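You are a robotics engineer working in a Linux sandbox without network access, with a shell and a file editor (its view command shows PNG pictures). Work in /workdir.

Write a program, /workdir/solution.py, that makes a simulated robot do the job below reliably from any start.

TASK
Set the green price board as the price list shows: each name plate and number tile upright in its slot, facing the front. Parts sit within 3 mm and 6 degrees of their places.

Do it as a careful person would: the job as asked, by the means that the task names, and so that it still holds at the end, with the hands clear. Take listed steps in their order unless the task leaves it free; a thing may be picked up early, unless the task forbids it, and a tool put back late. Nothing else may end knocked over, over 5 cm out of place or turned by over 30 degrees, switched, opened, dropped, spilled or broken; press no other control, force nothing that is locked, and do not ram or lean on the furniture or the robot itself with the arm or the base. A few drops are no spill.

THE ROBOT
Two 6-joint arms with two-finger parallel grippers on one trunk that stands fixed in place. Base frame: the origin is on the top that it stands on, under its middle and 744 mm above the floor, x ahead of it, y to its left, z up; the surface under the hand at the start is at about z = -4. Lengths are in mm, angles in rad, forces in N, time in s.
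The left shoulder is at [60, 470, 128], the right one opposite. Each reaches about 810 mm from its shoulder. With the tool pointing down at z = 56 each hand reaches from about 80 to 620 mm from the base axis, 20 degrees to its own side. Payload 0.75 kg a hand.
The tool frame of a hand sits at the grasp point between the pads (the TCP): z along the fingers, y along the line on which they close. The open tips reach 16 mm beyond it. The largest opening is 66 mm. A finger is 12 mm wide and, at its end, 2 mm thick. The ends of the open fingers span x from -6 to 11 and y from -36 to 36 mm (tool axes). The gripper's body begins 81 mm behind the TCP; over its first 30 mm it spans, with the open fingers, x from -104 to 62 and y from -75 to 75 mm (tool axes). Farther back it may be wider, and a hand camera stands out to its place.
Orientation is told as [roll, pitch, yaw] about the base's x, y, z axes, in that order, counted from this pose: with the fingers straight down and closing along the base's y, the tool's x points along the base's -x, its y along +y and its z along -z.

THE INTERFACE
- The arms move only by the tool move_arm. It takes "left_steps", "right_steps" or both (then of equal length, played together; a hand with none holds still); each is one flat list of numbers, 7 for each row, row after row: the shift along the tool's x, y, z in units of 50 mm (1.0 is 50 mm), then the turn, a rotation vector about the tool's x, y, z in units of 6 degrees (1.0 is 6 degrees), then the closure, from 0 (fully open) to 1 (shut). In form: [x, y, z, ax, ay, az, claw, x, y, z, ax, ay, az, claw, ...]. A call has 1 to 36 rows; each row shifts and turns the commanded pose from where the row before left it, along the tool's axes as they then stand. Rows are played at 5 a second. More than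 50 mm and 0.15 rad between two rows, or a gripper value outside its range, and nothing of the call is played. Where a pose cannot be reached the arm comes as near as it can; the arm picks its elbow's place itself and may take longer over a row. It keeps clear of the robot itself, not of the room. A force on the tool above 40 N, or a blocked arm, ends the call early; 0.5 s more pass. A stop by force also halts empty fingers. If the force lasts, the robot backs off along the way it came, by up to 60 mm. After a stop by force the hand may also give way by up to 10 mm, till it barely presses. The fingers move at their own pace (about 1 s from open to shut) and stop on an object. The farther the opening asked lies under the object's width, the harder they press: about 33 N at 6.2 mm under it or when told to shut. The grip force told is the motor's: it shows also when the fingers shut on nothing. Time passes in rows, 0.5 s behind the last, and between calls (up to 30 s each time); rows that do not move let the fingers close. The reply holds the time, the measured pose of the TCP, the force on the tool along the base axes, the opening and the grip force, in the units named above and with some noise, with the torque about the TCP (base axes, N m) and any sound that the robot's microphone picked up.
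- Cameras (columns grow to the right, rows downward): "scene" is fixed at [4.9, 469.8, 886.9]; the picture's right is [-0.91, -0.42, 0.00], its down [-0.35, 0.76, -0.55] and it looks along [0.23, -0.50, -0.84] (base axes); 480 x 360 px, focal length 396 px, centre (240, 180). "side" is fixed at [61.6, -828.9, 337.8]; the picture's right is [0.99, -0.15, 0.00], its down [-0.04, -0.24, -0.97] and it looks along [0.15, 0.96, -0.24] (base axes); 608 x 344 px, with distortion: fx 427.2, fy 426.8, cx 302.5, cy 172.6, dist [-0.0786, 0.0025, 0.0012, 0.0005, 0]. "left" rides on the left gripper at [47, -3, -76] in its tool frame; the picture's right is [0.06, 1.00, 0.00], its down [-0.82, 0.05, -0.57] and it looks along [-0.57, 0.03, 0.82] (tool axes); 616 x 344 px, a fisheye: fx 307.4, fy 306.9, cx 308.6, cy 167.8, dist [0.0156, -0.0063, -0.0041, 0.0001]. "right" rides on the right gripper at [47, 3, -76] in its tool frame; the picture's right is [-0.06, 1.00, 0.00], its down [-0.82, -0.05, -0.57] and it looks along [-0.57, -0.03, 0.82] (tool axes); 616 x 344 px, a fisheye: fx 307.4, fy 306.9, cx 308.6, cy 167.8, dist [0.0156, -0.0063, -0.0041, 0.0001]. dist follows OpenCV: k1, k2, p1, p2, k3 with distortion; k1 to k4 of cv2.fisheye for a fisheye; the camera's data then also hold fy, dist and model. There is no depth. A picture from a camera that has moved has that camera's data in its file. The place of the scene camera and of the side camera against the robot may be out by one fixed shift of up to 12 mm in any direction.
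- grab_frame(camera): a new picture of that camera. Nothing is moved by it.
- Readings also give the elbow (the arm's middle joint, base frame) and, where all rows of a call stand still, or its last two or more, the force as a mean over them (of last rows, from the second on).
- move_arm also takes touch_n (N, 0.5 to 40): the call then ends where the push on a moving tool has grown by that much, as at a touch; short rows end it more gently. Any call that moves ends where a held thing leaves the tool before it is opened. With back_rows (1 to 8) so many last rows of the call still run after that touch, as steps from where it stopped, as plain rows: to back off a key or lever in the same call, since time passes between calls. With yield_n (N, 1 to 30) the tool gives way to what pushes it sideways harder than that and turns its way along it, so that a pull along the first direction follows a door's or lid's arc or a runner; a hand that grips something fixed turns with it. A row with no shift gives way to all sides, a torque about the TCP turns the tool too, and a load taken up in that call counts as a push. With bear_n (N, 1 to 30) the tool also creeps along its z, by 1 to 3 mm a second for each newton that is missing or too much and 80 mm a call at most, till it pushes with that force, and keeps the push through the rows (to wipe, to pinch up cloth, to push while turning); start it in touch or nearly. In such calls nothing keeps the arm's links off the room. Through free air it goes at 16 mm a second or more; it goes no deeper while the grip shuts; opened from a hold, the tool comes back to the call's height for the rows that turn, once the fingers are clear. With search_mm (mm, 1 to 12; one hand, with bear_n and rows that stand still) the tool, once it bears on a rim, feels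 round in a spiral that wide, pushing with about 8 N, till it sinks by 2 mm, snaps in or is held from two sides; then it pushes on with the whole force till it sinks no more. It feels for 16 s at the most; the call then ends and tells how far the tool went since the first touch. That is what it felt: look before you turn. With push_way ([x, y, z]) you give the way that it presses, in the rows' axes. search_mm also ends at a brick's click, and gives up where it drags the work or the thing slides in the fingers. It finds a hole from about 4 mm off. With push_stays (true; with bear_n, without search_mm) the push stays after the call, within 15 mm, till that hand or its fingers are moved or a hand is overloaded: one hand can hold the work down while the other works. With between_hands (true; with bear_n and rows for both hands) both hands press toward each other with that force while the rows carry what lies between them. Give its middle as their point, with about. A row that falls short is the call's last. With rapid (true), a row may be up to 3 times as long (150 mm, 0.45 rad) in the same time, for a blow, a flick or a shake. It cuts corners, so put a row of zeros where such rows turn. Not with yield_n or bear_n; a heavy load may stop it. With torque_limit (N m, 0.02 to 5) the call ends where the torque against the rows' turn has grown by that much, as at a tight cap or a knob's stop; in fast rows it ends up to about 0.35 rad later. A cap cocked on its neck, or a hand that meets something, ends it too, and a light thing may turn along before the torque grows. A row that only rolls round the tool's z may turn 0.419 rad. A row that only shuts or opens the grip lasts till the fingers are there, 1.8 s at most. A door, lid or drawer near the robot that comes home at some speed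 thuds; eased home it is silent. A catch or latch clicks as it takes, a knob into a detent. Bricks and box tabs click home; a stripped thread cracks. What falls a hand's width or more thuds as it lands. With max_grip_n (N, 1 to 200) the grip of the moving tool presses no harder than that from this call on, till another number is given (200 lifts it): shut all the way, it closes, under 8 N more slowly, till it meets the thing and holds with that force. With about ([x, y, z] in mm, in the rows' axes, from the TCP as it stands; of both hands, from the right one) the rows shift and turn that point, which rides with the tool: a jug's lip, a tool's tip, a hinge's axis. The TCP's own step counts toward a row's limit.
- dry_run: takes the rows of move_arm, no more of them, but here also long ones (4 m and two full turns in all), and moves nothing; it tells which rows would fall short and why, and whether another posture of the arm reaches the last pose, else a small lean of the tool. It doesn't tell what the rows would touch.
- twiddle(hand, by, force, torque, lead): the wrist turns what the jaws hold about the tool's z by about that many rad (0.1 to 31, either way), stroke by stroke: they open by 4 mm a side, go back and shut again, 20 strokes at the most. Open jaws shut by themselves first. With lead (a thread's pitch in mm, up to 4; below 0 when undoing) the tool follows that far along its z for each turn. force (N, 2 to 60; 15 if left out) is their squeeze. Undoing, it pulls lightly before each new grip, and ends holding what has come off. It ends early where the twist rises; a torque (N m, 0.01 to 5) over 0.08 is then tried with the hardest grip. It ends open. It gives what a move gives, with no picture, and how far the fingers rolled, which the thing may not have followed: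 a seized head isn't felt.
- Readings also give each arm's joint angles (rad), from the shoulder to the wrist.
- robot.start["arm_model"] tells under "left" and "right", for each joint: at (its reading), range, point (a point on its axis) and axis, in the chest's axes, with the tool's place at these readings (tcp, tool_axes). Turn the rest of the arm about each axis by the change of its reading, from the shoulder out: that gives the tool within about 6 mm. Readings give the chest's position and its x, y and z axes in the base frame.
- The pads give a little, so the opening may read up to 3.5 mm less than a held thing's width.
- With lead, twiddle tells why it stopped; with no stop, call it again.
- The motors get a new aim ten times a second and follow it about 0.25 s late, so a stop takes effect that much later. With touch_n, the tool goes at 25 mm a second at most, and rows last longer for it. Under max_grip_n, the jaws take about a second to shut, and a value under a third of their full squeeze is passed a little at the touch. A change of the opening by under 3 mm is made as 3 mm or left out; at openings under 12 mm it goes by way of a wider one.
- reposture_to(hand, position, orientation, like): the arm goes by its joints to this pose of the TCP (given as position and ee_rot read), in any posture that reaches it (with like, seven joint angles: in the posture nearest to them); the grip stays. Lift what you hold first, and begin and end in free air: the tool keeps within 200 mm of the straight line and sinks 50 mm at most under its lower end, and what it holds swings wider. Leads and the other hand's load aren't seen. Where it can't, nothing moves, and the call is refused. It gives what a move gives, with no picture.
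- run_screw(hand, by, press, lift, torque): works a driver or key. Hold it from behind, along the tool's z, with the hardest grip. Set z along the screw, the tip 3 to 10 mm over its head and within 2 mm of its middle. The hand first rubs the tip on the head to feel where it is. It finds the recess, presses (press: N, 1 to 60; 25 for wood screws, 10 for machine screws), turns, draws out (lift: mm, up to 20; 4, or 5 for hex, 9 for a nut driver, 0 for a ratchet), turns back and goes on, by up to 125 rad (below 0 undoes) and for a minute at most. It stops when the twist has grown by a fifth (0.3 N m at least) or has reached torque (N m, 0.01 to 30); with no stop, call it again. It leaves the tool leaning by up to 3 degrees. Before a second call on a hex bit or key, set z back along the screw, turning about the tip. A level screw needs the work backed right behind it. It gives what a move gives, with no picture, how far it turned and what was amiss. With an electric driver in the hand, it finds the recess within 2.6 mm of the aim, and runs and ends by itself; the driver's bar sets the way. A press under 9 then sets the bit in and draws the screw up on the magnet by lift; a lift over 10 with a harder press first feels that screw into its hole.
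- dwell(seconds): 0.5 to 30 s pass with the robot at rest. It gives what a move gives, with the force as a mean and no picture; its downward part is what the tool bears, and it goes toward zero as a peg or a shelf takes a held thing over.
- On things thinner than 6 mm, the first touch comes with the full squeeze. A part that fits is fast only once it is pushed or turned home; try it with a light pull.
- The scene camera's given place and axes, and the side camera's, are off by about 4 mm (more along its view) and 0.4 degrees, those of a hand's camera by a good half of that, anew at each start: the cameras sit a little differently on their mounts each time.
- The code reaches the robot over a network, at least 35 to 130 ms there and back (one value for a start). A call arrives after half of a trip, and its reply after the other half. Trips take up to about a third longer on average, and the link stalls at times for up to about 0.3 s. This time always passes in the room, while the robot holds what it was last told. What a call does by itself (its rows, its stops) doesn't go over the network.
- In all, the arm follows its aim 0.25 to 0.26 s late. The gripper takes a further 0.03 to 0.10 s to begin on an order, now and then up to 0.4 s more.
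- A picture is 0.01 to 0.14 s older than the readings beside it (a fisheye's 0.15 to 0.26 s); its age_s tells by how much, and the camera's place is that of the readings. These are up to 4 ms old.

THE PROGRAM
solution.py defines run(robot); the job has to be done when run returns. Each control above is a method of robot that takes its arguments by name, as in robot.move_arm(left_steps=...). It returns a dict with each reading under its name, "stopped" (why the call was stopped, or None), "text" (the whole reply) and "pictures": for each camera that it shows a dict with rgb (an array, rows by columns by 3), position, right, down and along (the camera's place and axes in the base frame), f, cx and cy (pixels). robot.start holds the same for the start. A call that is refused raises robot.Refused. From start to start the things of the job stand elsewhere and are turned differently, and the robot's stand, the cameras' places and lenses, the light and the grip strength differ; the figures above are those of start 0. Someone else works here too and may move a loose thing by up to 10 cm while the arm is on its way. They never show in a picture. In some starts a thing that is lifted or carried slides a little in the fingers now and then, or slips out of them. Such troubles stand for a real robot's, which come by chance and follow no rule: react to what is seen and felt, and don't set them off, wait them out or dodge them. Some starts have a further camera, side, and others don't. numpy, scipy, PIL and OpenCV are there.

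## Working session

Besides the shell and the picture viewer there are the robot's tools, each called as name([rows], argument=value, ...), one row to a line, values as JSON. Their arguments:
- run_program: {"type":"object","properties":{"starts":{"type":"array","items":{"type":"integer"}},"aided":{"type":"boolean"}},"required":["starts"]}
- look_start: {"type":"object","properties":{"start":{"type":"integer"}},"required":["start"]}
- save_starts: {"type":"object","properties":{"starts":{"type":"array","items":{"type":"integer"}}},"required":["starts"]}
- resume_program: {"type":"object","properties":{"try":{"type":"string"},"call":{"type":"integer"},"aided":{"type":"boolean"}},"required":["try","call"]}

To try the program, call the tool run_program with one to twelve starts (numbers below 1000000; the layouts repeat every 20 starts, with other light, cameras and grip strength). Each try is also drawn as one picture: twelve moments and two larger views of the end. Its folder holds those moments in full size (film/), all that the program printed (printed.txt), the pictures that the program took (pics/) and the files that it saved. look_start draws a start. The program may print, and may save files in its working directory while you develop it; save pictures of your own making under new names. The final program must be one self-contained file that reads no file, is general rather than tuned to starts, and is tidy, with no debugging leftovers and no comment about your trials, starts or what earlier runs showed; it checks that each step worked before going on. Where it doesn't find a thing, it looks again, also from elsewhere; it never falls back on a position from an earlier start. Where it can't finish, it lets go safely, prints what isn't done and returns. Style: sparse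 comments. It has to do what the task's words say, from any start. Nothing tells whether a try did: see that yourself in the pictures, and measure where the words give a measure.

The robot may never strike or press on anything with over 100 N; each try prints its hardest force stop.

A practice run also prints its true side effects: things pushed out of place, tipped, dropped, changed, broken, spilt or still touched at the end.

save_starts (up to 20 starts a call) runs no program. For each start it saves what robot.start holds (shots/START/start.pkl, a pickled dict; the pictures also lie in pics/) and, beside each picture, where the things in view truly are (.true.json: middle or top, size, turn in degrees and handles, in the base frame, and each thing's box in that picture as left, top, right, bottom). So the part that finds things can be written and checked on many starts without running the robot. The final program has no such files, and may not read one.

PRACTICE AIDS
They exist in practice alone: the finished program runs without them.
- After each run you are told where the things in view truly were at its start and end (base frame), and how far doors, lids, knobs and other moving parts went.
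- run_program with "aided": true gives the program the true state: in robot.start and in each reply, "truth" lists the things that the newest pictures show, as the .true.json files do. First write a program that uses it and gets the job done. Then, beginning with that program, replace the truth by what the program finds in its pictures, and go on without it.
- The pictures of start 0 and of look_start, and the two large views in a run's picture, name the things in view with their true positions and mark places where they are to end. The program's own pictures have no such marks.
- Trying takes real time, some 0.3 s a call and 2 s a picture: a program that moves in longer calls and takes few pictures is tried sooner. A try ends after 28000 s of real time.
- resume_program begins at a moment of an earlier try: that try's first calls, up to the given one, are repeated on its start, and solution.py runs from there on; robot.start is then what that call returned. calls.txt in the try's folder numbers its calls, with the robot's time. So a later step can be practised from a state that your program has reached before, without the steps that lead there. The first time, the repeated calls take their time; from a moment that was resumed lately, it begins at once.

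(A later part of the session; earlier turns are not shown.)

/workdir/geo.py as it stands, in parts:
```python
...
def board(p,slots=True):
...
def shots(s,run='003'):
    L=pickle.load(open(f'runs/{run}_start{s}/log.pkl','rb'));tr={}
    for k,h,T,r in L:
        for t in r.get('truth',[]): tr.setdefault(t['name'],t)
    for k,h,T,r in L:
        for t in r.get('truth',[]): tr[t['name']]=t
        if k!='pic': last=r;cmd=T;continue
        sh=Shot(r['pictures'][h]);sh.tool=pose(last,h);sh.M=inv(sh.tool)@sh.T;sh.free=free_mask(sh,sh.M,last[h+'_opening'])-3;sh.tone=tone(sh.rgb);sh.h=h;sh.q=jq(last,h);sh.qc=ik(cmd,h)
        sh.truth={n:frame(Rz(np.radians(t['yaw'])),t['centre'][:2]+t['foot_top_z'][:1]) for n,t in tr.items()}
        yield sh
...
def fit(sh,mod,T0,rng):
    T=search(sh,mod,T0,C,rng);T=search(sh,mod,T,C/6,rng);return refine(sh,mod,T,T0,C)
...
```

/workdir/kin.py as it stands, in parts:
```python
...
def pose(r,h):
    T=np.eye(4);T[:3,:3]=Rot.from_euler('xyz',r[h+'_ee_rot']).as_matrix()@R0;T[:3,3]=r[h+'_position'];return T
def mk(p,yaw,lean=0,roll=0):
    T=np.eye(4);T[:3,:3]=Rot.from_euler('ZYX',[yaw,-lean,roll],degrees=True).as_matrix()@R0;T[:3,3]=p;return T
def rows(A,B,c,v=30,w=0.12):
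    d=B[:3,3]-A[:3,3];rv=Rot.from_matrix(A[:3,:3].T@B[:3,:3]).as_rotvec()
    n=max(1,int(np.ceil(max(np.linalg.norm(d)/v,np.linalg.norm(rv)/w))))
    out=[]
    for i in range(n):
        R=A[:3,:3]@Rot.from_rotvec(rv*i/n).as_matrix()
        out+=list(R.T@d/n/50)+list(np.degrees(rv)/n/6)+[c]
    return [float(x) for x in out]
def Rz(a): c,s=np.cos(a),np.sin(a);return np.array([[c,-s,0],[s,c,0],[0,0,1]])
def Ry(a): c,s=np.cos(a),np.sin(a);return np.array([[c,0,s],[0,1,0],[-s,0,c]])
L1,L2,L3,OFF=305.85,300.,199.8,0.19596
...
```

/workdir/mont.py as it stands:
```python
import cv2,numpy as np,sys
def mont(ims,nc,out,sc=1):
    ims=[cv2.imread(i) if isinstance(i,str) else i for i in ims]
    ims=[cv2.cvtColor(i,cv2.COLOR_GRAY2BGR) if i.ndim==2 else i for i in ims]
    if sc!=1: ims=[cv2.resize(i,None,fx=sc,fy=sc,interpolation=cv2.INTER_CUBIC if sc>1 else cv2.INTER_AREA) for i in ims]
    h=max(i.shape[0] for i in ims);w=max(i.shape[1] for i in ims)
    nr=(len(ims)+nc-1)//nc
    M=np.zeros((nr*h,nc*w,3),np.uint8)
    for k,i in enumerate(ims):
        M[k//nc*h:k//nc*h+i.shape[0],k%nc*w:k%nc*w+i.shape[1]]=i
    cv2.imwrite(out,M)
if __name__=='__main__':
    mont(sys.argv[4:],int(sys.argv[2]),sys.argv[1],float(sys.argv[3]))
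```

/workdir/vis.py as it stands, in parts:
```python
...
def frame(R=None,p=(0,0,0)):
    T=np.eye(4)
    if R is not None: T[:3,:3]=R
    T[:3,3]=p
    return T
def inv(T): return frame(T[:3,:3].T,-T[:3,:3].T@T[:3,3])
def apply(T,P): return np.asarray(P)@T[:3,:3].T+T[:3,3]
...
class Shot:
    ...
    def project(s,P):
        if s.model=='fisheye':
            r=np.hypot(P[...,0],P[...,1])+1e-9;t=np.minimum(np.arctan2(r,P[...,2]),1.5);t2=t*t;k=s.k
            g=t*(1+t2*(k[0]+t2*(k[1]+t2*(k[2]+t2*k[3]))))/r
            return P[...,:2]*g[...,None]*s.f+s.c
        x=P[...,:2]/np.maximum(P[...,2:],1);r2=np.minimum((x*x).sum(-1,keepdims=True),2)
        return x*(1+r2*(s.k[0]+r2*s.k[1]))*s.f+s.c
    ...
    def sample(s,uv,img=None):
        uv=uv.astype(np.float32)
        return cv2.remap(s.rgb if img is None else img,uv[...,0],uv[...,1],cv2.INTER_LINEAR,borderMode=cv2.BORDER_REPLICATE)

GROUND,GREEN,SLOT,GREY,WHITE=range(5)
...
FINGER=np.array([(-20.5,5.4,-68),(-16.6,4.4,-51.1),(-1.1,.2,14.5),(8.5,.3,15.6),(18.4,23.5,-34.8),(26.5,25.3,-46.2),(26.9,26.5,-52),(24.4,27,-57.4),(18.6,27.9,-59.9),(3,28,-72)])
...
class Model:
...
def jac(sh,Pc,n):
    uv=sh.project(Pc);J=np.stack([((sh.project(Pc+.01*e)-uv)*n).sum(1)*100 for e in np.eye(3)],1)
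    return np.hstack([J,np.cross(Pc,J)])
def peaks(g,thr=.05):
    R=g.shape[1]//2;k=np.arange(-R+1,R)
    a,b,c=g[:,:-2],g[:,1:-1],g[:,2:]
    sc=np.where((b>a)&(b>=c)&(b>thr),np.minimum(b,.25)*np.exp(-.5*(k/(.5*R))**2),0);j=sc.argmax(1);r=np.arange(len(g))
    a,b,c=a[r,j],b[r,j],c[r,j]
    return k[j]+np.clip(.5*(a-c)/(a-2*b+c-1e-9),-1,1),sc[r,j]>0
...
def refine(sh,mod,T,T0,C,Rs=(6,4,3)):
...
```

View /workdir/v/a.png

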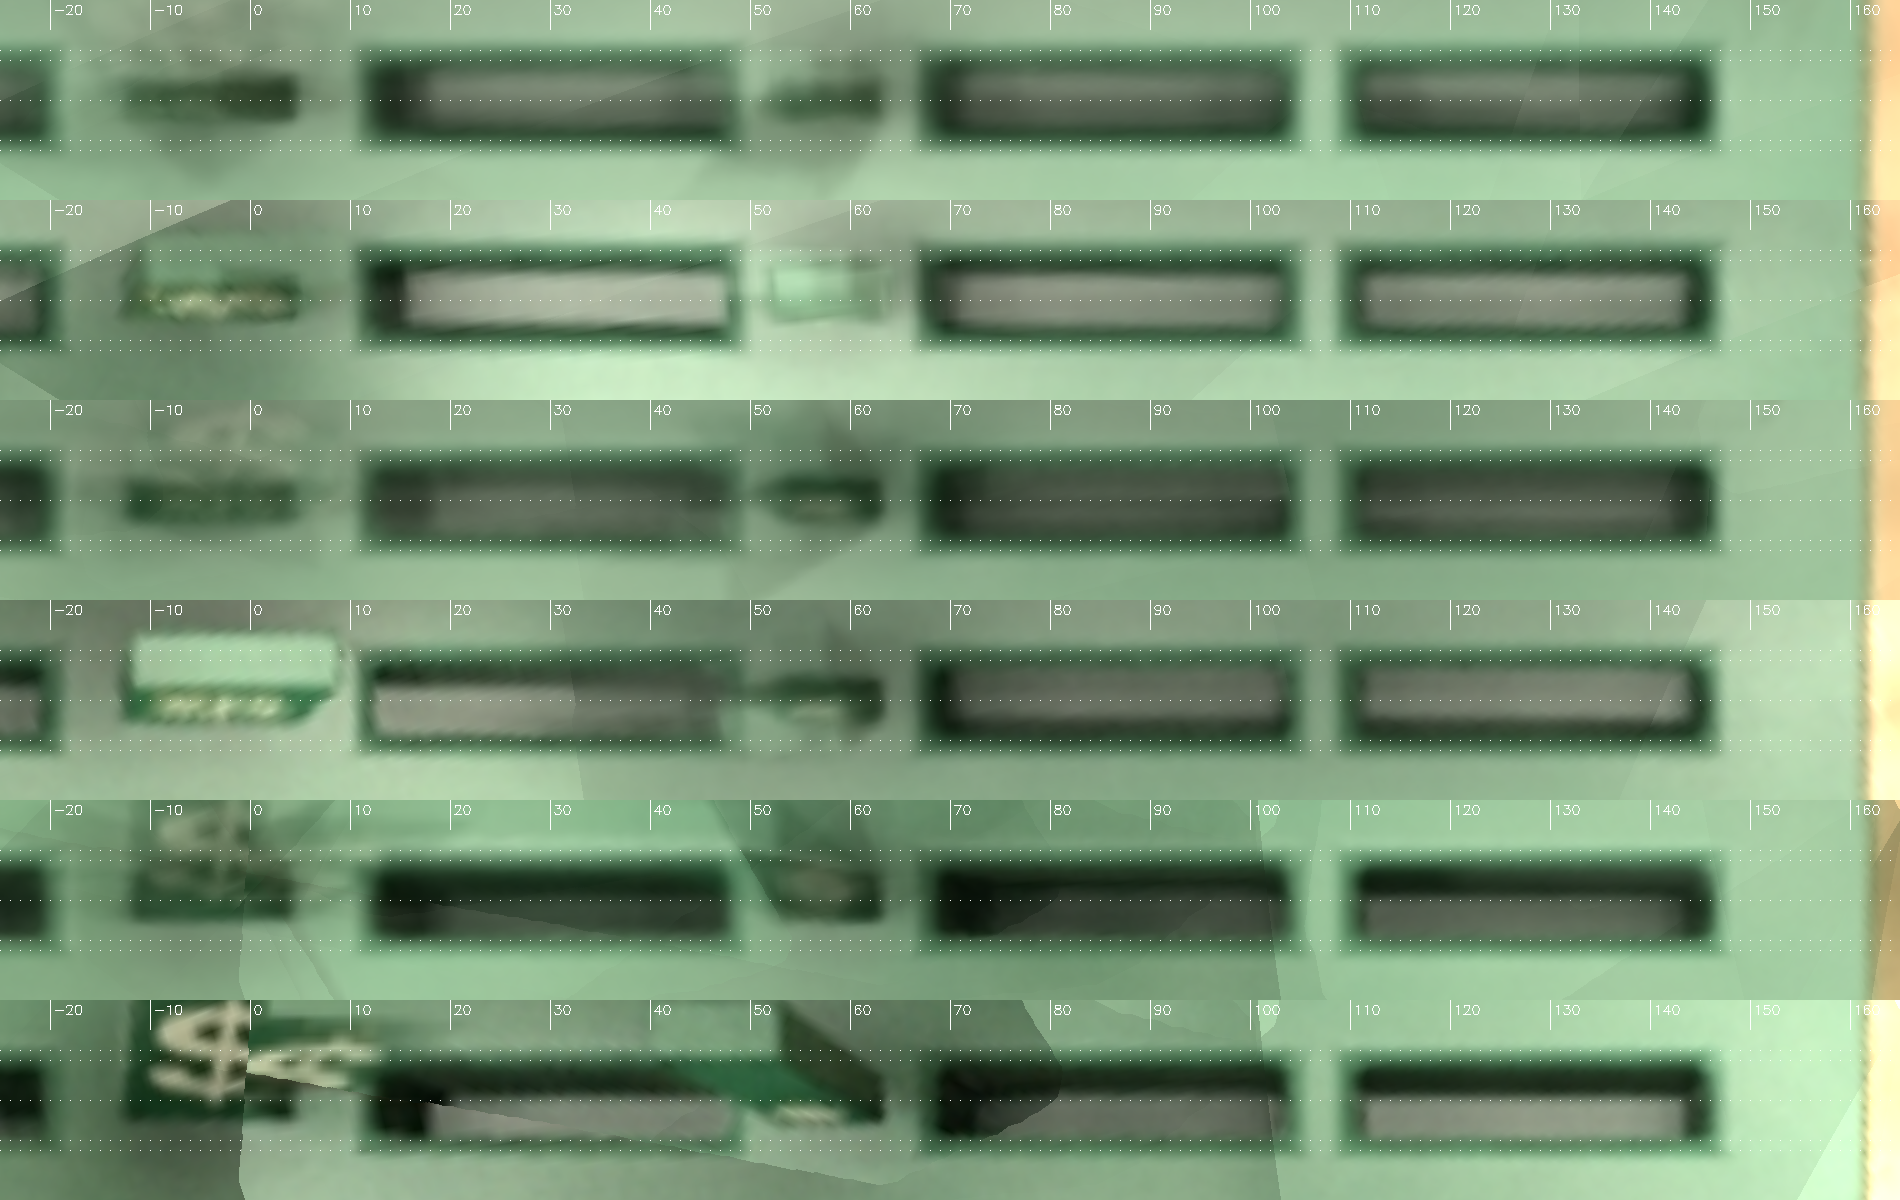

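```bash
cd /workdir; cat > geo2.py <<'E'
from geo import *
import vis,sys
GAM=float(sys.argv[1])
def responses(sh,uv,n,c,R):
    k=np.arange(-R-3,R+4.);G=uv[:,None]+k[None,:,None]*n[:,None];tg=(n[:,::-1]*[1,-1])[:,None]
    pr=sum(sh.sample(G+j*tg) for j in(-1.5,0,1.5))/3
    pr=(pr+25*(GAM==1))**GAM;pr/=pr.mean(1,keepdims=True)*GAM
    g=ndimage.gaussian_filter1d((pr*c[:,None]).sum(2),1.0,axis=1,order=1,mode='nearest')
    return (g*(sh.sample(G,sh.free)>3))[:,3:-3]
rng=np.random.default_rng(0)
S=[sh for s in (5,7) for k,sh in enumerate(shots(s)) if not 14<=k<32]
p=dict(h0=26,h1=58,h2=90,sy=0,xn=-86,x1=30,x2=86,x3=128,cl=1,w=4.2,xd=-4,ld=8.5,xp=58,lp=5,py=0,pt=2,ph=30,dz=.8);mod=Model(board(p))
for sh in S:
    sh.T0=inv(sh.T)@sh.truth['price board'];sh.F=fit(sh,mod,sh.T0,rng)[0]
vis.responses=responses
keys=list(p)
def MM(p,like=None):
    m=Model(board(p),like=like);m.P[m.mat[m.I]==SLOT,2]-=p['dz'];return m
oc=Model.cast
def cast(s,o,d):
    t,c,k=oc(s,o,d);return t*1.012,c,k
Model.cast=cast
def visible(s,sh,T,margin=5):
    P=s.P;s.P=s.lo[s.I]+s.U*(s.hi-s.lo)[s.I];r=list(ov(s,sh,T));s.P=P;r[1]=sh.project(apply(T,P[r[0]]));return r
ov=Model.visible;Model.visible=visible;Model.cast=oc
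for grp in (S[:14],S[14:26],S[26:40],S[40:],S):
  if grp is S:
      for sh in S: sh.c=np.array([308.1,167.3]);sh.f=np.array([307.4,306.9])
  for it in range(7):
    mod=MM(p);dP=[]
    for k in keys:
        q=dict(p);q[k]+=.1;dP.append((MM(q,like=mod).P-mod.P)/.1)
    dP=np.stack(dP,2);H=np.eye(len(keys)+3)*1;b=np.zeros(len(keys)+3);Q=[]
    if grp is S: H[-3:,-3:]*=1e9
    for sh in grp:
        sh.F,q,(i,tg,n,w,r,cl)=refine(sh,mod,sh.F,sh.T0,C,(4,3));Q.append(q)
        J=jac(sh,apply(sh.F,mod.P[i]),n);Jp=np.c_[np.einsum('nj,njk->nk',J[:,:3]@sh.F[:3,:3],dP[i]),((tg-sh.c)*n).sum(1)/307,n]
        w=np.sqrt(w/(1+(r/.6)**2));J=J*w[:,None];Jp=Jp*w[:,None];r=r*w
        Jp-=J@np.linalg.lstsq(J,Jp)[0];H+=Jp.T@Jp;b+=Jp.T@r
    d=np.linalg.solve(H,b)
    for k,x in zip(keys,d): p[k]+=x
    for sh in grp: sh.c+=d[-2:];sh.f+=d[-3]
  print({k:round(float(v),2) for k,v in p.items()},np.mean(Q).round(2),np.min(Q).round(2),grp[0].c,grp[0].f)
E
python3 geo2.py 1 & python3 geo2.py 2.2 > o.txt; wait; cat o.txt
```

```text
{'h0': 24.41, 'h1': 57.18, 'h2': 90.08, 'sy': -0.03, 'xn': -87.15, 'x1': 28.99, 'x2': 85.31, 'x3': 127.69, 'cl': 1.68, 'w': 4.74, 'xd': -5.07, 'ld': 8.85, 'xp': 57.45, 'lp': 5.36, 'py': 0.02, 'pt': 2.27, 'ph': 30.09, 'dz': 1.32} 0.93 0.87 [309.94 170.93] [310.17 309.67]
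{'h0': 25.27, 'h1': 57.96, 'h2': 90.67, 'sy': -0.02, 'xn': -85.92, 'x1': 30.7, 'x2': 86.83, 'x3': 129.14, 'cl': 1.53, 'w': 4.78, 'xd': -3.39, 'ld': 8.81, 'xp': 58.93, 'lp': 5.35, 'py': 0.03, 'pt': 2.32, 'ph': 30.06, 'dz': 1.43} 0.91 0.81 [308.68 169.6 ] [309.59 309.09]
{'h0': 23.92, 'h1': 56.77, 'h2': 89.56, 'sy': -0.09, 'xn': -86.99, 'x1': 29.11, 'x2': 85.35, 'x3': 127.88, 'cl': 1.59, 'w': 4.72, 'xd': -4.93, 'ld': 8.84, 'xp': 57.56, 'lp': 5.31, 'py': 0.05, 'pt': 2.31, 'ph': 30.02, 'dz': 1.25} 0.91 0.87 [309.71 169.97] [309.91 309.41]
{'h0': 25.78, 'h1': 58.49, 'h2': 91.42, 'sy': 0.03, 'xn': -85.31, 'x1': 31.05, 'x2': 87.31, 'x3': 129.68, 'cl': 1.52, 'w': 4.93, 'xd': -3.27, 'ld': 8.83, 'xp': 59.09, 'lp': 5.31, 'py': -0.11, 'pt': 2.26, 'ph': 30.03, 'dz': 1.93} 0.91 0.81 [307.69 169.08] [308.5 308. ]
{'h0': 24.68, 'h1': 57.1, 'h2': 89.68, 'sy': -0.0, 'xn': -86.75, 'x1': 29.6, 'x2': 85.75, 'x3': 128.1, 'cl': 1.67, 'w': 4.81, 'xd': -4.38, 'ld': 8.78, 'xp': 57.92, 'lp': 5.31, 'py': -0.0, 'pt': 2.29, 'ph': 29.9, 'dz': 1.51} 0.91 0.8 [308.1 167.3] [307.4 306.9]
{'h0': 24.95, 'h1': 58.01, 'h2': 91.52, 'sy': 0.02, 'xn': -87.39, 'x1': 28.78, 'x2': 85.18, 'x3': 127.55, 'cl': 2.13, 'w': 5.05, 'xd': -5.45, 'ld': 8.93, 'xp': 57.14, 'lp': 5.47, 'py': -0.08, 'pt': 2.45, 'ph': 30.44, 'dz': 0.99} 0.96 0.9 [311.15 172.8 ] [311.97 311.47]
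{'h0': 25.94, 'h1': 58.87, 'h2': 92.11, 'sy': 0.03, 'xn': -85.82, 'x1': 30.7, 'x2': 86.77, 'x3': 128.81, 'cl': 1.85, 'w': 5.04, 'xd': -3.2, 'ld': 8.92, 'xp': 59.23, 'lp': 5.47, 'py': -0.07, 'pt': 2.43, 'ph': 30.23, 'dz': 1.04} 0.95 0.88 [308.16 170.93] [311.56 311.06]
{'h0': 24.57, 'h1': 57.86, 'h2': 91.3, 'sy': 0.06, 'xn': -87.45, 'x1': 28.68, 'x2': 85.17, 'x3': 127.73, 'cl': 2.04, 'w': 4.98, 'xd': -5.56, 'ld': 8.97, 'xp': 57.12, 'lp': 5.46, 'py': -0.08, 'pt': 2.44, 'ph': 30.2, 'dz': 1.02} 0.96 0.87 [310.71 171.54] [312.02 311.52]
{'h0': 26.89, 'h1': 59.87, 'h2': 93.41, 'sy': 0.02, 'xn': -85.74, 'x1': 30.64, 'x2': 86.92, 'x3': 129.12, 'cl': 1.81, 'w': 5.17, 'xd': -3.54, 'ld': 8.96, 'xp': 58.97, 'lp': 5.41, 'py': -0.14, 'pt': 2.44, 'ph': 30.32, 'dz': 1.4} 0.94 0.88 [307.58 169.27] [311.09 310.59]
{'h0': 25.59, 'h1': 58.22, 'h2': 91.33, 'sy': 0.09, 'xn': -87.08, 'x1': 29.33, 'x2': 85.63, 'x3': 127.94, 'cl': 1.98, 'w': 5.06, 'xd': -4.64, 'ld': 8.88, 'xp': 57.72, 'lp': 5.44, 'py': -0.09, 'pt': 2.43, 'ph': 30.02, 'dz': 1.18} 0.94 0.72 [308.1 167.3] [307.4 306.9]
```

```bash
cd /workdir; python3 - <<'E'
src=open('geo2.py').read()
src=src[:src.index('for grp in')].replace('float(sys.argv[1])','2.2')
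exec(src)
p.update(cl=2,w=5,ld=9,lp=5.5,pt=2.5,h0=24,h1=57,h2=90,dz=1)
mod=MM(p);Rr=[];E={}
ims=[]
for sh in S:
    sh.F,q,(i,tg,n,w,r,cl)=refine(sh,mod,sh.F,sh.T0,C,(5,4,3));k=w>0
    Rr.append(np.c_[tg,n,r][k])
    for a,b,c in zip(i[k],r[k],cl[k]):
        if mod.I[a]%7==0:
            u=mod.U[a].copy();u[mod.A[a]]=.5
    im=cv2.resize(sh.rgb[...,::-1].astype(np.uint8),None,fx=1.5,fy=1.5,interpolation=cv2.INTER_CUBIC)
    for t,nn,rr in zip(tg[k],n[k],r[k]):
        cv2.line(im,tuple(np.round(t*1.5).astype(int)),tuple(np.round((t+nn*rr*10)*1.5).astype(int)),(255,0,255))
    ims.append(im)
mont([ims[j] for j in (1,4,6,17)],2,'v/a.png')
E
```

```text
(no output)
```

View /workdir/v/a.png

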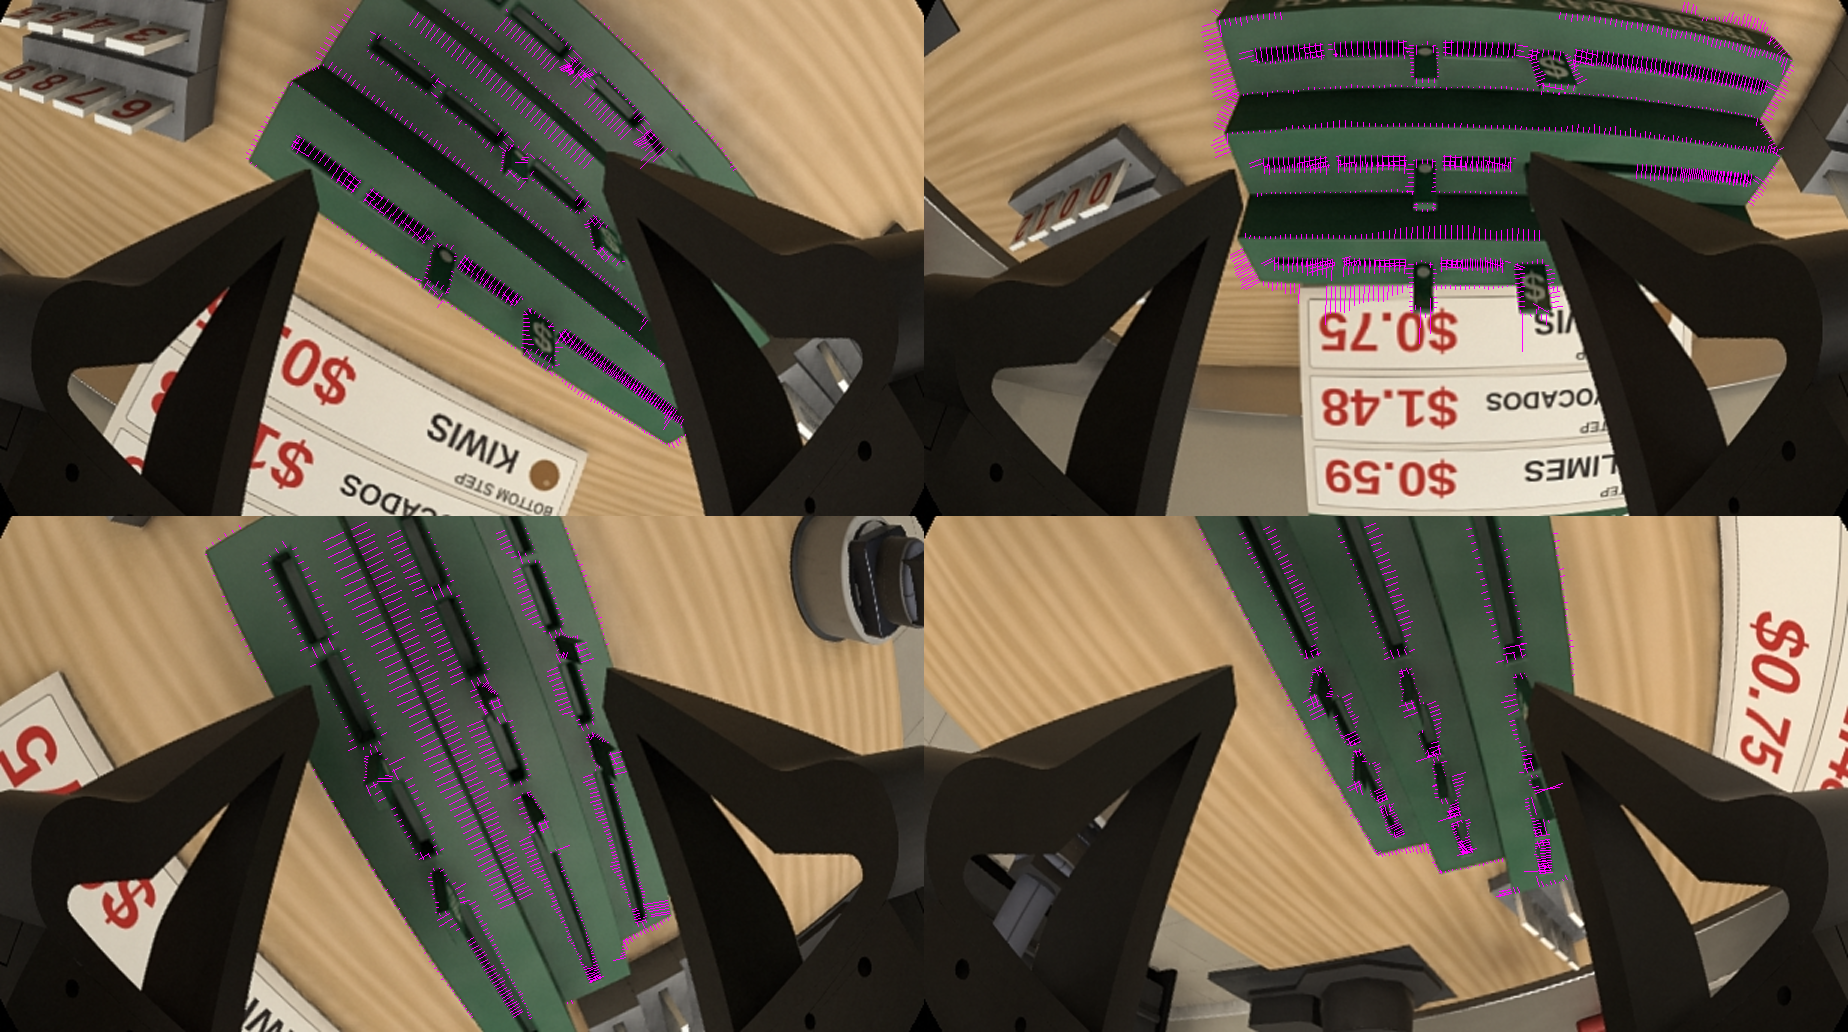

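```bash
cd /workdir; cat > geo3.py <<'E'
src=open('geo2.py').read()
src=src[:src.index('for grp in')].replace('float(sys.argv[1])','2.2')
exec(src)
def board(p):
    B=[]
    for k in range(3):
        h=p['h0']+k*p['dh'];y=p['D']*(k-1)
        B.append((-p['L'],p['L'],y-p['D']/2,y+p['D']/2,0,h,GREEN))
        for x,l in((p['xn'],65),(p['x1'],17),(p['x2'],17),(p['x3'],17)):
            B.append((x-l-p['cl'],x+l+p['cl'],y-p['w'],y+p['w'],h,h+.01,SLOT))
        for x,l in((p['xd'],9),(p['xp'],5.5)):
            B.append((x-l,x+l,y-2.5,y+2.5,h,h+30,GREEN))
    return B
mode=sys.argv[1]
for grp in (S[:14],S[14:26],S[26:40],S[40:]):
  p=dict(h0=24,dh=33,D=50,L=162,xn=-86,x1=30,x2=86,x3=128,cl=2,w=5,xd=-4,xp=58,dz=1);keys=[k for k in p if k!='D']
  nk=len(keys)
  for it in range(10):
    mod=MM(p);dP=[]
    for k in keys:
        q=dict(p);q[k]+=.1;dP.append((MM(q,like=mod).P-mod.P)/.1)
    dP=np.stack(dP,2);H=np.eye(nk+5)*.01;b=np.zeros(nk+5);Q=[]
    if mode=='fix': H[-5:,-5:]*=1e12
    for sh in grp:
        sh.F,q,(i,tg,n,w,r,cl)=refine(sh,mod,sh.F,sh.T0,C,(4,3));Q.append(np.median(abs(r[w>0])))
        u=(tg-sh.c)/307
        J=jac(sh,apply(sh.F,mod.P[i]),n);Jp=np.c_[np.einsum('nj,njk->nk',J[:,:3]@sh.F[:3,:3],dP[i]),(u*n).sum(1)*(u*u).sum(1),u*n,n]
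        w=np.sqrt(w/(1+(r/.4)**2));J=J*w[:,None];Jp=Jp*w[:,None];r=r*w
        Jp-=J@np.linalg.lstsq(J,Jp)[0];H+=Jp.T@Jp;b+=Jp.T@r
    d=np.linalg.solve(H,b)
    for k,x in zip(keys,d): p[k]+=x
    for sh in grp: sh.c+=d[-2:];sh.f+=d[-4:-2];sh.k[0]+=d[-5]/307
  print({k:round(float(v),2) for k,v in p.items()},np.mean(Q).round(3),grp[0].c,grp[0].f,grp[0].k[0].round(4))
E
python3 geo3.py fix & python3 geo3.py free > o.txt; wait; cat o.txt
```

```text
{'h0': 25.97, 'dh': 33.36, 'D': 50.0, 'L': 163.85, 'xn': -87.51, 'x1': 30.24, 'x2': 86.78, 'x3': 129.3, 'cl': 2.27, 'w': 5.12, 'xd': -4.15, 'xp': 58.7, 'dz': 1.35} 0.245 [308.1 167.3] [307.4 306.9] 0.0156
{'h0': 27.11, 'dh': 33.2, 'D': 50.0, 'L': 163.45, 'xn': -86.69, 'x1': 30.08, 'x2': 86.61, 'x3': 129.35, 'cl': 1.98, 'w': 5.08, 'xd': -3.89, 'xp': 58.68, 'dz': 1.23} 0.225 [308.1 167.3] [307.4 306.9] 0.0156
{'h0': 25.09, 'dh': 33.41, 'D': 50.0, 'L': 163.9, 'xn': -87.09, 'x1': 30.35, 'x2': 86.96, 'x3': 129.53, 'cl': 2.15, 'w': 5.01, 'xd': -3.97, 'xp': 58.85, 'dz': 1.09} 0.234 [308.1 167.3] [307.4 306.9] 0.0156
{'h0': 29.1, 'dh': 33.45, 'D': 50.0, 'L': 163.53, 'xn': -86.08, 'x1': 30.56, 'x2': 87.19, 'x3': 129.85, 'cl': 1.94, 'w': 5.21, 'xd': -3.76, 'xp': 59.0, 'dz': 1.63} 0.21 [308.1 167.3] [307.4 306.9] 0.0156
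{'h0': 25.6, 'dh': 33.34, 'D': 50.0, 'L': 163.25, 'xn': -87.23, 'x1': 29.7, 'x2': 86.16, 'x3': 128.67, 'cl': 2.26, 'w': 5.11, 'xd': -4.68, 'xp': 58.08, 'dz': 1.29} 0.242 [309.85 170.02] [311.38 310.95] 0.0105
{'h0': 27.39, 'dh': 33.29, 'D': 50.0, 'L': 163.28, 'xn': -86.74, 'x1': 30.11, 'x2': 86.58, 'x3': 129.28, 'cl': 2.01, 'w': 5.09, 'xd': -3.89, 'xp': 58.73, 'dz': 1.25} 0.209 [309.44 168.33] [311.15 309.95] 0.0099
{'h0': 24.46, 'dh': 33.4, 'D': 50.0, 'L': 163.58, 'xn': -87.26, 'x1': 29.88, 'x2': 86.49, 'x3': 129.15, 'cl': 2.13, 'w': 5.03, 'xd': -4.45, 'xp': 58.41, 'dz': 1.09} 0.231 [308.95 169.24] [312.67 312.25] 0.0083
{'h0': 29.11, 'dh': 33.5, 'D': 50.0, 'L': 163.45, 'xn': -86.04, 'x1': 30.62, 'x2': 87.22, 'x3': 129.82, 'cl': 1.93, 'w': 5.21, 'xd': -3.72, 'xp': 59.08, 'dz': 1.62} 0.209 [308.44 168.05] [308.21 307.5 ] 0.0159
```

```bash
cd /workdir; cat > geo4.py <<'E'
src=open('geo2.py').read()
src=src[:src.index('for grp in')].replace('float(sys.argv[1])','2.2').replace('if not 14<=k<32','if 0')
exec(src)
p.update(cl=2,w=5,ld=9,lp=5.5,pt=2.5,h0=24,h1=57,h2=90,dz=1.1)
def holder(L,n,xs,w):
    B=[]
    for k in range(n):
        y=46*(k-(n-1)/2);h=18+10*k
        B.append((-L/2,L/2,y-23,y+23,0,h,GREY))
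        B+=[(x-w/2,x+w/2,y-3,y+3,h-11,h+41,WHITE) for x in xs]
    return B
mods={'price board':MM(p),'tile holder':Model(holder(194,3,(-69,-23,23,69),34)),'plate holder':Model(holder(156,4,(0,),130))}
out=[]
for s in (5,7,17):
    A=list(shots(s))
    for k,sh in enumerate(A):
        nm='tile holder' if 14<=k<23 else 'plate holder' if 23<=k<32 else 'price board'
        O=A[-1].truth[nm];T0=inv(sh.T)@O;T,q,_=fit(sh,mods[nm],T0,rng)
        out.append((s,sh.h,nm,q,sh.q,sh.qc,sh.tool,sh.M,O,T))
    print(s,np.array([o[3] for o in out if o[0]==s]))
pickle.dump(out,open('cal.pkl','wb'))
E
python3 geo4.py; cat > cal.py <<'E'
import pickle,numpy as np
from kin import *
from vis import *
np.set_printoptions(suppress=True,precision=2,linewidth=170)
D=pickle.load(open('cal.pkl','rb'))
def chain(q,h):
    s=1 if h=='right' else -1
    A=Rz(s*q[0]);B=A@Ry(q[1]+q[2]);Cc=B@Rz(s*q[3]);R=Cc@Ry(q[4])@Rz(s*q[5])
    S=np.array([60,-470*s,128.]);E=S+L1*(A@Ry(q[1]+OFF))[:,2];W=E+L2*B[:,2];P=W+L3*R[:,2]
    return np.array([[0,0,s],A[:,1],A[:,1],s*B[:,2],Cc[:,1],s*R[:,2]]),np.array([S,S,E,W,W,W]),P,R
def grav(q,h):
    ax,pt,P,R=chain(q,h);S,E,W=pt[1:4]
    ms=[(1,.9,(S+2*E)/3),(2,.9,(E+W)/2),(5,.7,W+(P-W)*.4-R[:,0]*10)]
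    return np.array([sum(np.cross(c-pt[j],[0,0,-9.8e-3*m])@ax[j] for l,m,c in ms if l>=j) for j in range(6)])
def skew(v): return np.cross(np.eye(3),v)
if __name__=='__main__':
 for s in (5,7,17):
  for h in ('right','left'):
    X=[d for d in D if d[0]==s and d[1]==h and d[3]>.7];Y=[];A=[]
    for _,_,nm,ql,q,qc,tool,M,O,T in X:
        Tt=O@inv(T)@inv(M);y=np.r_[Tt[:3,3]-tool[:3,3],Rot.from_matrix(Tt[:3,:3]@tool[:3,:3].T).as_rotvec()]
        ax,pt,P,R=chain(q,h);J=np.vstack([np.cross(ax,P-pt).T,ax.T]);g=grav(q,h)
        ob=np.zeros((6,8));j=4*(nm=='price board');ob[:3,j:j+3]=np.eye(3)*.3;ob[:,j+3]=np.r_[np.cross([0,0,1],P-O[:3,3]),0,0,1]*.005
        cam=np.block([[R*1.5,np.zeros((3,3))],[np.zeros((3,3)),R*.004]])
        A.append(dict(ob=ob,cam=cam,off=J*.03,sag=J*g*.02,gain=J*q*.02,base=np.block([[np.eye(3)*3,-skew(P-pt[0])*.01],[np.zeros((3,3)),np.eye(3)*.01]]),har=np.c_[J*np.sin(q),J*np.cos(q)]*.02,lag=J*(qc-q)*.5,har2=np.c_[J*np.sin(2*q),J*np.cos(2*q)]*.01,sg=J*np.tanh(g*30)*.01));Y.append(y)
        if s==5 and h=='right': print(q,g[3:],np.degrees(np.linalg.solve(J,y)))
    W=np.tile([1,1,1,200,200,200],len(X));Y=np.concatenate(Y)*W/.5
    for ks in (['off'],['off','sag'],['off','sag','sg'],['off','sag','gain'],['off','sag','base'],['off','sag','har'],['off','sag','lag'],['off','sag','har','har2']):
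        M=np.vstack([np.hstack([a[k] for k in ['ob','cam']+ks]) for a in A])*W[:,None]/.5
        x=np.linalg.solve(M.T@M+np.eye(M.shape[1]),M.T@Y);r=((Y-M@x)*.5/W).reshape(-1,6)
        print(s,h,len(X),ks,r.std(0)*[1,1,1,57,57,57],np.degrees(x[14:20]*.03) if len(ks)==2 else '',np.degrees(x[20:26]*.02) if len(ks)==2 else '')
E
python3 cal.py
```

```text
5 [0.98 0.99 0.99 0.92 0.95 0.99 0.91 0.94 0.88 0.98 0.98 0.88 0.99 0.97 0.99 0.93 1.   0.92 0.99 1.   0.94 1.   0.71 0.97 0.99 0.98 0.92 0.98 0.98 0.93 0.96
 0.98 0.95 0.89 0.97 0.98 0.92 0.98 0.97 0.91 0.98 0.95 0.98 0.88]
7 [0.97 0.98 0.96 0.9  0.91 0.93 0.97 0.97 0.95 0.98 0.96 0.96 0.99 0.98 0.91 0.97 0.93 0.97 0.94 0.98 0.94 0.95 0.92 0.98 0.92 0.91 0.91 0.96 0.97 0.94 1.
 0.98 0.96 0.94 0.94 0.98 0.95 0.92 0.92 0.98 0.95 0.97 0.93 0.97]
17 [0.44 0.53 0.47 0.89 0.87 1.   0.96 0.93 0.93 0.94 0.91 0.9  0.91 0.98 0.92 1.   1.   1.   1.   0.98 0.99 0.88 0.96 0.97 0.95 0.92 0.9  0.98 0.98 0.98 0.96
 0.93 0.92 0.93 0.91 0.9  0.9  0.89 0.94 0.97 0.84 0.82 0.94 0.97]
[ 1.14 -0.21  1.97 -0.22  1.03  0.33] [ 0.12  0.24 -0.01] [-1.68 -0.19  0.02  2.27  2.62 -3.07]
[ 1.15  0.34  1.24 -0.14  1.59  0.53] [ 0.11  0.04 -0.01] [-1.37 -0.32  0.23  1.87  2.53 -2.6 ]
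[ 1.09  0.34  1.27 -0.06  1.64  0.75] [ 0.08 -0.01 -0.01] [-1.35 -0.26  0.08  1.71  2.29 -2.78]
[1.   0.36 1.28 0.1  1.43 0.72] [-0.01  0.09  0.01] [-1.34 -0.47  0.43  1.93  2.22 -3.06]
[ 1.46  0.29  1.42 -0.42  1.44  1.58] [ 0.28 -0.01 -0.  ] [-1.42  0.18 -0.57  1.93  3.08 -2.58]
[ 1.15  0.46  1.09 -0.32  1.85 -0.94] [ 0.12 -0.09  0.  ] [-1.6   0.   -0.45  1.92  3.18 -2.93]
[ 0.99  0.61  0.89  0.06  1.85 -0.13] [-0.04 -0.05  0.01] [-1.63  0.09 -0.53  2.11  3.34 -3.07]
[ 0.95  0.41  1.28  0.16  1.43 -0.84] [-0.14  0.05  0.01] [-1.72  0.12 -0.5   2.23  3.31 -3.26]
[ 0.67  0.2   1.52  0.33  1.44 -1.26] [-0.23  0.01  0.01] [-1.79  0.62 -1.04  2.07  3.67 -3.27]
[ 0.95 -0.02  1.74  0.1   1.16 -0.56] [-0.08  0.2  -0.  ] [-1.88 -0.08 -0.12  2.59  2.91 -3.66]
[1.07 0.27 1.35 0.05 1.42 1.17] [0.04 0.08 0.01] [-1.18 -0.02 -0.38  1.66  2.88 -2.65]
[ 0.71  0.28  1.43  0.3   1.47 -1.39] [-0.22 -0.01  0.01] [-1.76  0.55 -0.97  2.17  3.66 -3.26]
[ 1.11  0.76  0.58 -0.2   2.15 -0.75] [ 0.05 -0.14  0.01] [-1.92 -0.48  0.43  2.47  2.67 -3.09]
[1.08 0.56 0.97 0.01 1.81 1.1 ] [ 0.06 -0.08 -0.01] [-1.16 -0.58  0.55  1.57  2.21 -2.71]
[ 0.43 -0.28  2.1   0.07  1.14 -0.14] [-0.04  0.16  0.  ] [-2.29  1.82 -1.74  2.97  3.33 -4.87]
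[ 0.47 -0.04  1.94 -0.09  1.2   0.07] [ 0.05  0.09 -0.01] [-1.87  1.43 -1.73  2.68  3.19 -4.25]
[ 0.5  -0.38  2.22 -0.02  1.08  0.3 ] [0.03 0.19 0.  ] [-2.85  1.94 -1.92  3.48  3.48 -6.  ]
[ 0.3  -0.08  1.96  0.13  1.24 -0.5 ] [-0.09  0.07  0.01] [-1.64  1.4  -1.46  2.58  2.99 -4.19]
[0.4  0.13 1.63 0.1  1.63 0.59] [-0.02 -0.08 -0.  ] [-1.42  1.39 -1.94  2.03  3.5  -3.75]
[ 0.18  0.04  1.82  0.27  1.35 -1.54] [-0.2  -0.04  0.01] [-1.41  1.91 -2.27  2.23  3.94 -3.65]
[ 0.56 -0.02  1.89 -0.04  1.34  0.87] [ 0.07  0.01 -0.01] [-1.88  0.99 -1.21  2.28  2.67 -4.22]
[ 0.35 -0.07  1.9  -0.01  1.24 -1.27] [-0.06  0.06 -0.  ] [-1.93  1.78 -1.93  2.69  3.35 -4.44]
[ 0.68 -0.16  2.05 -0.22  1.19  0.94] [ 0.15  0.07 -0.01] [-0.7   1.98 -2.24  2.6   3.2  -3.06]
5 right 23 ['off'] [0.85 1.69 0.8  0.14 0.39 0.12]  
5 right 23 ['off', 'sag'] [0.86 1.67 0.36 0.22 0.29 0.12] [-1.45  1.65 -2.15  1.97  3.5  -2.94] [ 0.   -0.12  0.17 -0.02  0.04 -0.34]
5 right 23 ['off', 'sag', 'sg'] [0.88 1.64 0.36 0.22 0.28 0.12]  
5 right 23 ['off', 'sag', 'gain'] [0.75 1.62 0.44 0.21 0.29 0.12]  
5 right 23 ['off', 'sag', 'base'] [0.68 1.64 0.35 0.13 0.26 0.11]  
5 right 23 ['off', 'sag', 'har'] [0.73 1.62 0.42 0.2  0.28 0.11]  
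5 right 23 ['off', 'sag', 'lag'] [0.9  1.62 0.39 0.21 0.23 0.12]  
5 right 23 ['off', 'sag', 'har', 'har2'] [0.69 1.55 0.46 0.21 0.28 0.11]  
5 left 21 ['off'] [0.3  0.47 0.5  0.14 0.28 0.07]  
5 left 21 ['off', 'sag'] [0.3  0.48 0.44 0.18 0.23 0.08] [ 0.7   0.44 -0.24 -2.12  0.23 -0.09] [ 0.   -0.04  0.05 -0.27 -0.51 -0.  ]
5 left 21 ['off', 'sag', 'sg'] [0.33 0.46 0.41 0.18 0.23 0.08]  
5 left 21 ['off', 'sag', 'gain'] [0.29 0.39 0.43 0.18 0.22 0.08]  
5 left 21 ['off', 'sag', 'base'] [0.31 0.38 0.37 0.13 0.21 0.07]  
5 left 21 ['off', 'sag', 'har'] [0.29 0.37 0.42 0.19 0.22 0.08]  
5 left 21 ['off', 'sag', 'lag'] [0.29 0.44 0.4  0.16 0.21 0.08]  
5 left 21 ['off', 'sag', 'har', 'har2'] [0.3  0.38 0.37 0.18 0.22 0.06]  
7 right 23 ['off'] [0.78 0.87 0.94 0.14 0.35 0.07]  
7 right 23 ['off', 'sag'] [0.82 0.9  0.62 0.19 0.32 0.07] [-0.22  1.03 -1.75 -1.63  2.48 -0.19] [ 0.   -0.07  0.38  0.36  0.24 -0.1 ]
7 right 23 ['off', 'sag', 'sg'] [0.82 0.89 0.62 0.19 0.31 0.07]  
7 right 23 ['off', 'sag', 'gain'] [0.8  0.73 0.58 0.2  0.27 0.09]  
7 right 23 ['off', 'sag', 'base'] [0.41 0.41 0.35 0.11 0.29 0.07]  
7 right 23 ['off', 'sag', 'har'] [0.8  0.72 0.6  0.19 0.27 0.1 ]  
7 right 23 ['off', 'sag', 'lag'] [0.8  0.84 0.64 0.16 0.26 0.09]  
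7 right 23 ['off', 'sag', 'har', 'har2'] [0.79 0.71 0.59 0.19 0.27 0.11]  
7 left 21 ['off'] [0.57 0.45 0.54 0.12 0.3  0.15]  
7 left 21 ['off', 'sag'] [0.51 0.48 0.49 0.15 0.26 0.13] [-0.72 -0.31  2.43  2.27 -0.3  -2.41] [ 0.   -0.02 -0.62  0.71  0.52 -0.17]
7 left 21 ['off', 'sag', 'sg'] [0.52 0.49 0.51 0.15 0.25 0.13]  
7 left 21 ['off', 'sag', 'gain'] [0.48 0.48 0.47 0.16 0.26 0.15]  
7 left 21 ['off', 'sag', 'base'] [0.45 0.51 0.38 0.11 0.2  0.12]  
7 left 21 ['off', 'sag', 'har'] [0.48 0.47 0.45 0.16 0.25 0.15]  
7 left 21 ['off', 'sag', 'lag'] [0.49 0.51 0.48 0.12 0.22 0.13]  
7 left 21 ['off', 'sag', 'har', 'har2'] [0.48 0.46 0.45 0.16 0.25 0.14]  
17 right 20 ['off'] [0.75 0.46 0.84 0.25 0.56 0.11]  
17 right 20 ['off', 'sag'] [0.78 0.48 0.79 0.27 0.54 0.1 ] [ 1.18  0.16  1.47 -1.9  -0.5  -1.19] [ 0.    0.01 -0.49  0.87  0.62 -0.15]
17 right 20 ['off', 'sag', 'sg'] [0.78 0.47 0.8  0.27 0.53 0.1 ]  
17 right 20 ['off', 'sag', 'gain'] [0.75 0.55 0.82 0.29 0.5  0.08]  
17 right 20 ['off', 'sag', 'base'] [0.8  0.53 0.62 0.2  0.51 0.1 ]  
17 right 20 ['off', 'sag', 'har'] [0.76 0.54 0.79 0.28 0.5  0.07]  
17 right 20 ['off', 'sag', 'lag'] [0.69 0.6  0.81 0.25 0.51 0.1 ]  
17 right 20 ['off', 'sag', 'har', 'har2'] [0.76 0.54 0.77 0.28 0.49 0.06]  
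17 left 21 ['off'] [0.61 0.51 1.11 0.28 0.26 0.15]  
17 left 21 ['off', 'sag'] [0.5  0.45 0.73 0.28 0.3  0.15] [-0.23 -0.68  4.44  1.9  -1.34 -0.62] [ 0.    0.04 -1.07  0.52  0.5  -0.01]
17 left 21 ['off', 'sag', 'sg'] [0.42 0.51 0.71 0.28 0.29 0.14]  
17 left 21 ['off', 'sag', 'gain'] [0.48 0.38 0.65 0.26 0.31 0.15]  
17 left 21 ['off', 'sag', 'base'] [0.37 0.38 0.67 0.17 0.21 0.14]  
17 left 21 ['off', 'sag', 'har'] [0.47 0.39 0.65 0.25 0.29 0.15]  
17 left 21 ['off', 'sag', 'lag'] [0.48 0.61 0.7  0.23 0.25 0.14]  
17 left 21 ['off', 'sag', 'har', 'har2'] [0.45 0.41 0.63 0.25 0.29 0.15]  
```

```bash
cd /workdir
cat > fing.py <<'E'
import pickle,cv2,numpy as np
from kin import *
from vis import *
np.set_printoptions(suppress=True,precision=2,linewidth=160)
def responses(sh,uv,n,R):
    k=np.arange(-R-3,R+4.);G=uv[:,None]+k[None,:,None]*n[:,None];tg=(n[:,::-1]*[1,-1])[:,None]
    pr=sum(sh.sample(G+j*tg) for j in(-1.5,0,1.5))/3
    pr=(pr**2.2).sum(2);pr/=pr.mean(1,keepdims=True)*2.2
    return ndimage.gaussian_filter1d(pr,1.0,axis=1,order=1,mode='nearest')[:,3:-3]
F=FINGER[1:5];res=[];offs=[]
segs=[np.linspace(F[0],F[1],24)[1:-1],np.linspace(F[1],F[2],9)[1:-1],np.linspace(F[2],F[3],24)[2:-2]]
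P=np.vstack(segs);D=np.vstack([np.tile(F[k+1]-F[k],(len(s),1)) for k,s in enumerate(segs)])
for i in range(20):
  s=pickle.load(open(f'shots/{i}/start.pkl','rb'))
  for h in('left','right'):
    sh=Shot(s['pictures'][h]);M=inv(pose(s,h))@sh.T;M0=M.copy();o=s[h+'_opening']
    X=np.vstack([(P+[0,o/2,0])*[1,sg,1] for sg in(-1,1)]);DD=np.vstack([D*[1,sg,1] for sg in(-1,1)]);sg=np.repeat([-1,1],len(P))
    for R in(16,12,8,5,4):
        Pc=apply(inv(M),X);uv=sh.project(Pc);t=sh.project(apply(inv(M),X+.01*DD))-uv;t/=np.linalg.norm(t,axis=1)[:,None];n=t[:,::-1]*[1,-1]*sg[:,None]
        d,ok=peaks(responses(sh,uv,n,R));J=jac(sh,Pc,n)[:,:3];x=np.zeros(3)
        for it in range(8):
            w=ok/(1+((d-J@x)/max(.7,R/(1+it)))**2)**2;x=np.linalg.solve((J.T*w)@J+np.eye(3)*.1,J.T@(w*d))
        M=M@frame(None,-x)
    offs.append(M[:3,3]-M0[:3,3]);res.append(np.where(ok,d-J@x,np.nan))
offs=np.array(offs);print(offs.T,offs[::2].mean(0),offs[1::2].mean(0),offs.std(0));print(np.nanmedian(res,0).reshape(2,-1));print(np.nanmedian(abs(res-np.nanmedian(res,0)),1))
E
python3 fing.py
```

```text
[[  4.71   1.39   1.3    0.49   2.11   1.25   2.25   2.54   0.35   1.69   1.18   2.62   2.11   2.69  -0.8    2.25   3.61   1.33   1.65   0.79   4.53   1.31
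    0.89  -1.03   0.74   4.74   1.48   0.5    2.14   1.76   3.87   1.71  -3.66   4.44   3.92  -0.09   4.01   1.5    4.63   1.52]
 [  0.65  -2.23   1.52   3.24   2.54   1.72   1.23   0.91  -0.78   0.38   0.59   0.49  -0.81   0.55   0.34   1.41   1.7   -1.52   1.51   2.63  -1.8   -1.21
    0.72   0.7    0.44   1.69   0.77  -1.72  -1.81  -0.09   0.12   0.43  -1.21   0.38   1.12   0.47   1.66   1.62   0.21  -1.6 ]
 [ -5.2   -5.98  -7.6   -7.02  -6.67  -5.64  -5.47  -6.83 -11.53  -9.82  -4.25  -5.57  -5.85  -6.45  -6.17  -4.11  -8.1   -7.04  -4.77  -8.15  -8.79  -8.59
   -3.98  -0.32  -4.9   -8.17  -5.15  -3.2   -7.89  -5.01  -9.5   -3.91  -2.41  -9.37  -6.16  -5.    -5.19  -5.18  -8.07  -5.35]] [ 2.05  0.43 -6.38] [ 1.67  0.41 -6.03] [1.72 1.31 2.15]
[[ 2.25  2.06  1.96  1.83  1.61  1.35  1.03  0.81  0.55  0.21 -0.08 -0.   -0.36 -0.57 -0.77 -1.06 -1.2  -1.44 -1.67 -1.79 -1.98 -2.13 -3.17 -3.08 -0.46  1.19
   0.1   1.42 -3.23 -0.    0.22  0.23  0.22  0.12  0.08  0.08  0.06  0.03  0.04  0.01 -0.04 -0.05 -0.07 -0.05 -0.14 -0.13 -0.14 -0.25 -0.23]
 [ 2.22  2.02  1.83  1.6   1.27  1.19  1.08  0.59  0.48  0.13  0.01 -0.21 -0.25 -0.46 -0.81 -0.97 -1.12 -1.17 -1.23 -1.44 -1.75 -1.81 -3.08 -3.08 -3.18 -3.29
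  -3.32 -3.5   0.62 -0.08  0.05  0.17  0.22  0.14  0.13  0.07  0.08  0.09  0.06  0.04  0.01  0.01 -0.04 -0.   -0.06 -0.1  -0.03 -0.14 -0.14]]
[0.22 0.62 0.35 0.17 0.36 0.12 1.04 0.18 0.4  0.29 0.19 0.12 0.4  0.38 0.22 0.29 0.14 0.26 0.1  0.28 0.16 0.25 0.42 0.36 0.16 0.27 0.21 0.16 0.53 0.18 0.29
 0.21 0.14 0.3  0.14 0.2  0.17 0.42 0.49 0.26]
```

```bash
cd /workdir; cat kin.py > solution.py; cat >> solution.py <<'E'
def run(robot):
    log=[('start',None,None,robot.start)]
    cmd={h:pose(robot.start,h) for h in('left','right')}
    def go(h,T,c=0,hold=2):
        r=robot.move_arm(**{h+'_steps':rows(cmd[h],T,c)+[0,0,0,0,0,0,c]*hold})
        cmd[h]=T
        if r['stopped'] or [k for k in r if 'reach' in k]: print(h,T[:3,3],r['stopped'],[r[k] for k in r if 'reach' in k])
        log.append(('move',h,T,r))
    def pic(h):
        r=robot.grab_frame(camera=h);log.append(('pic',h,None,r));return r
    for h,s in(('left',1),('right',-1)):
        go(h,mk([230,s*340,330],0,-8));pic(h)
    for h,s in(('left',1),('right',-1)):
        go(h,mk([200,s*110,300],-s*10));pic(h)
        go(h,mk([270,s*110,270],-s*10,25));pic(h)
        go(h,mk([330,s*500,260],s*10,-15));pic(h)
        go(h,mk([330,s*500,260],s*10,-15),.5,6);pic(h)
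        go(h,mk([330,s*500,260],s*10,-15),.9,6);pic(h)
    pic('scene')
    pickle.dump(log,open('log.pkl','wb'))
E
```

```text
(no output)
```

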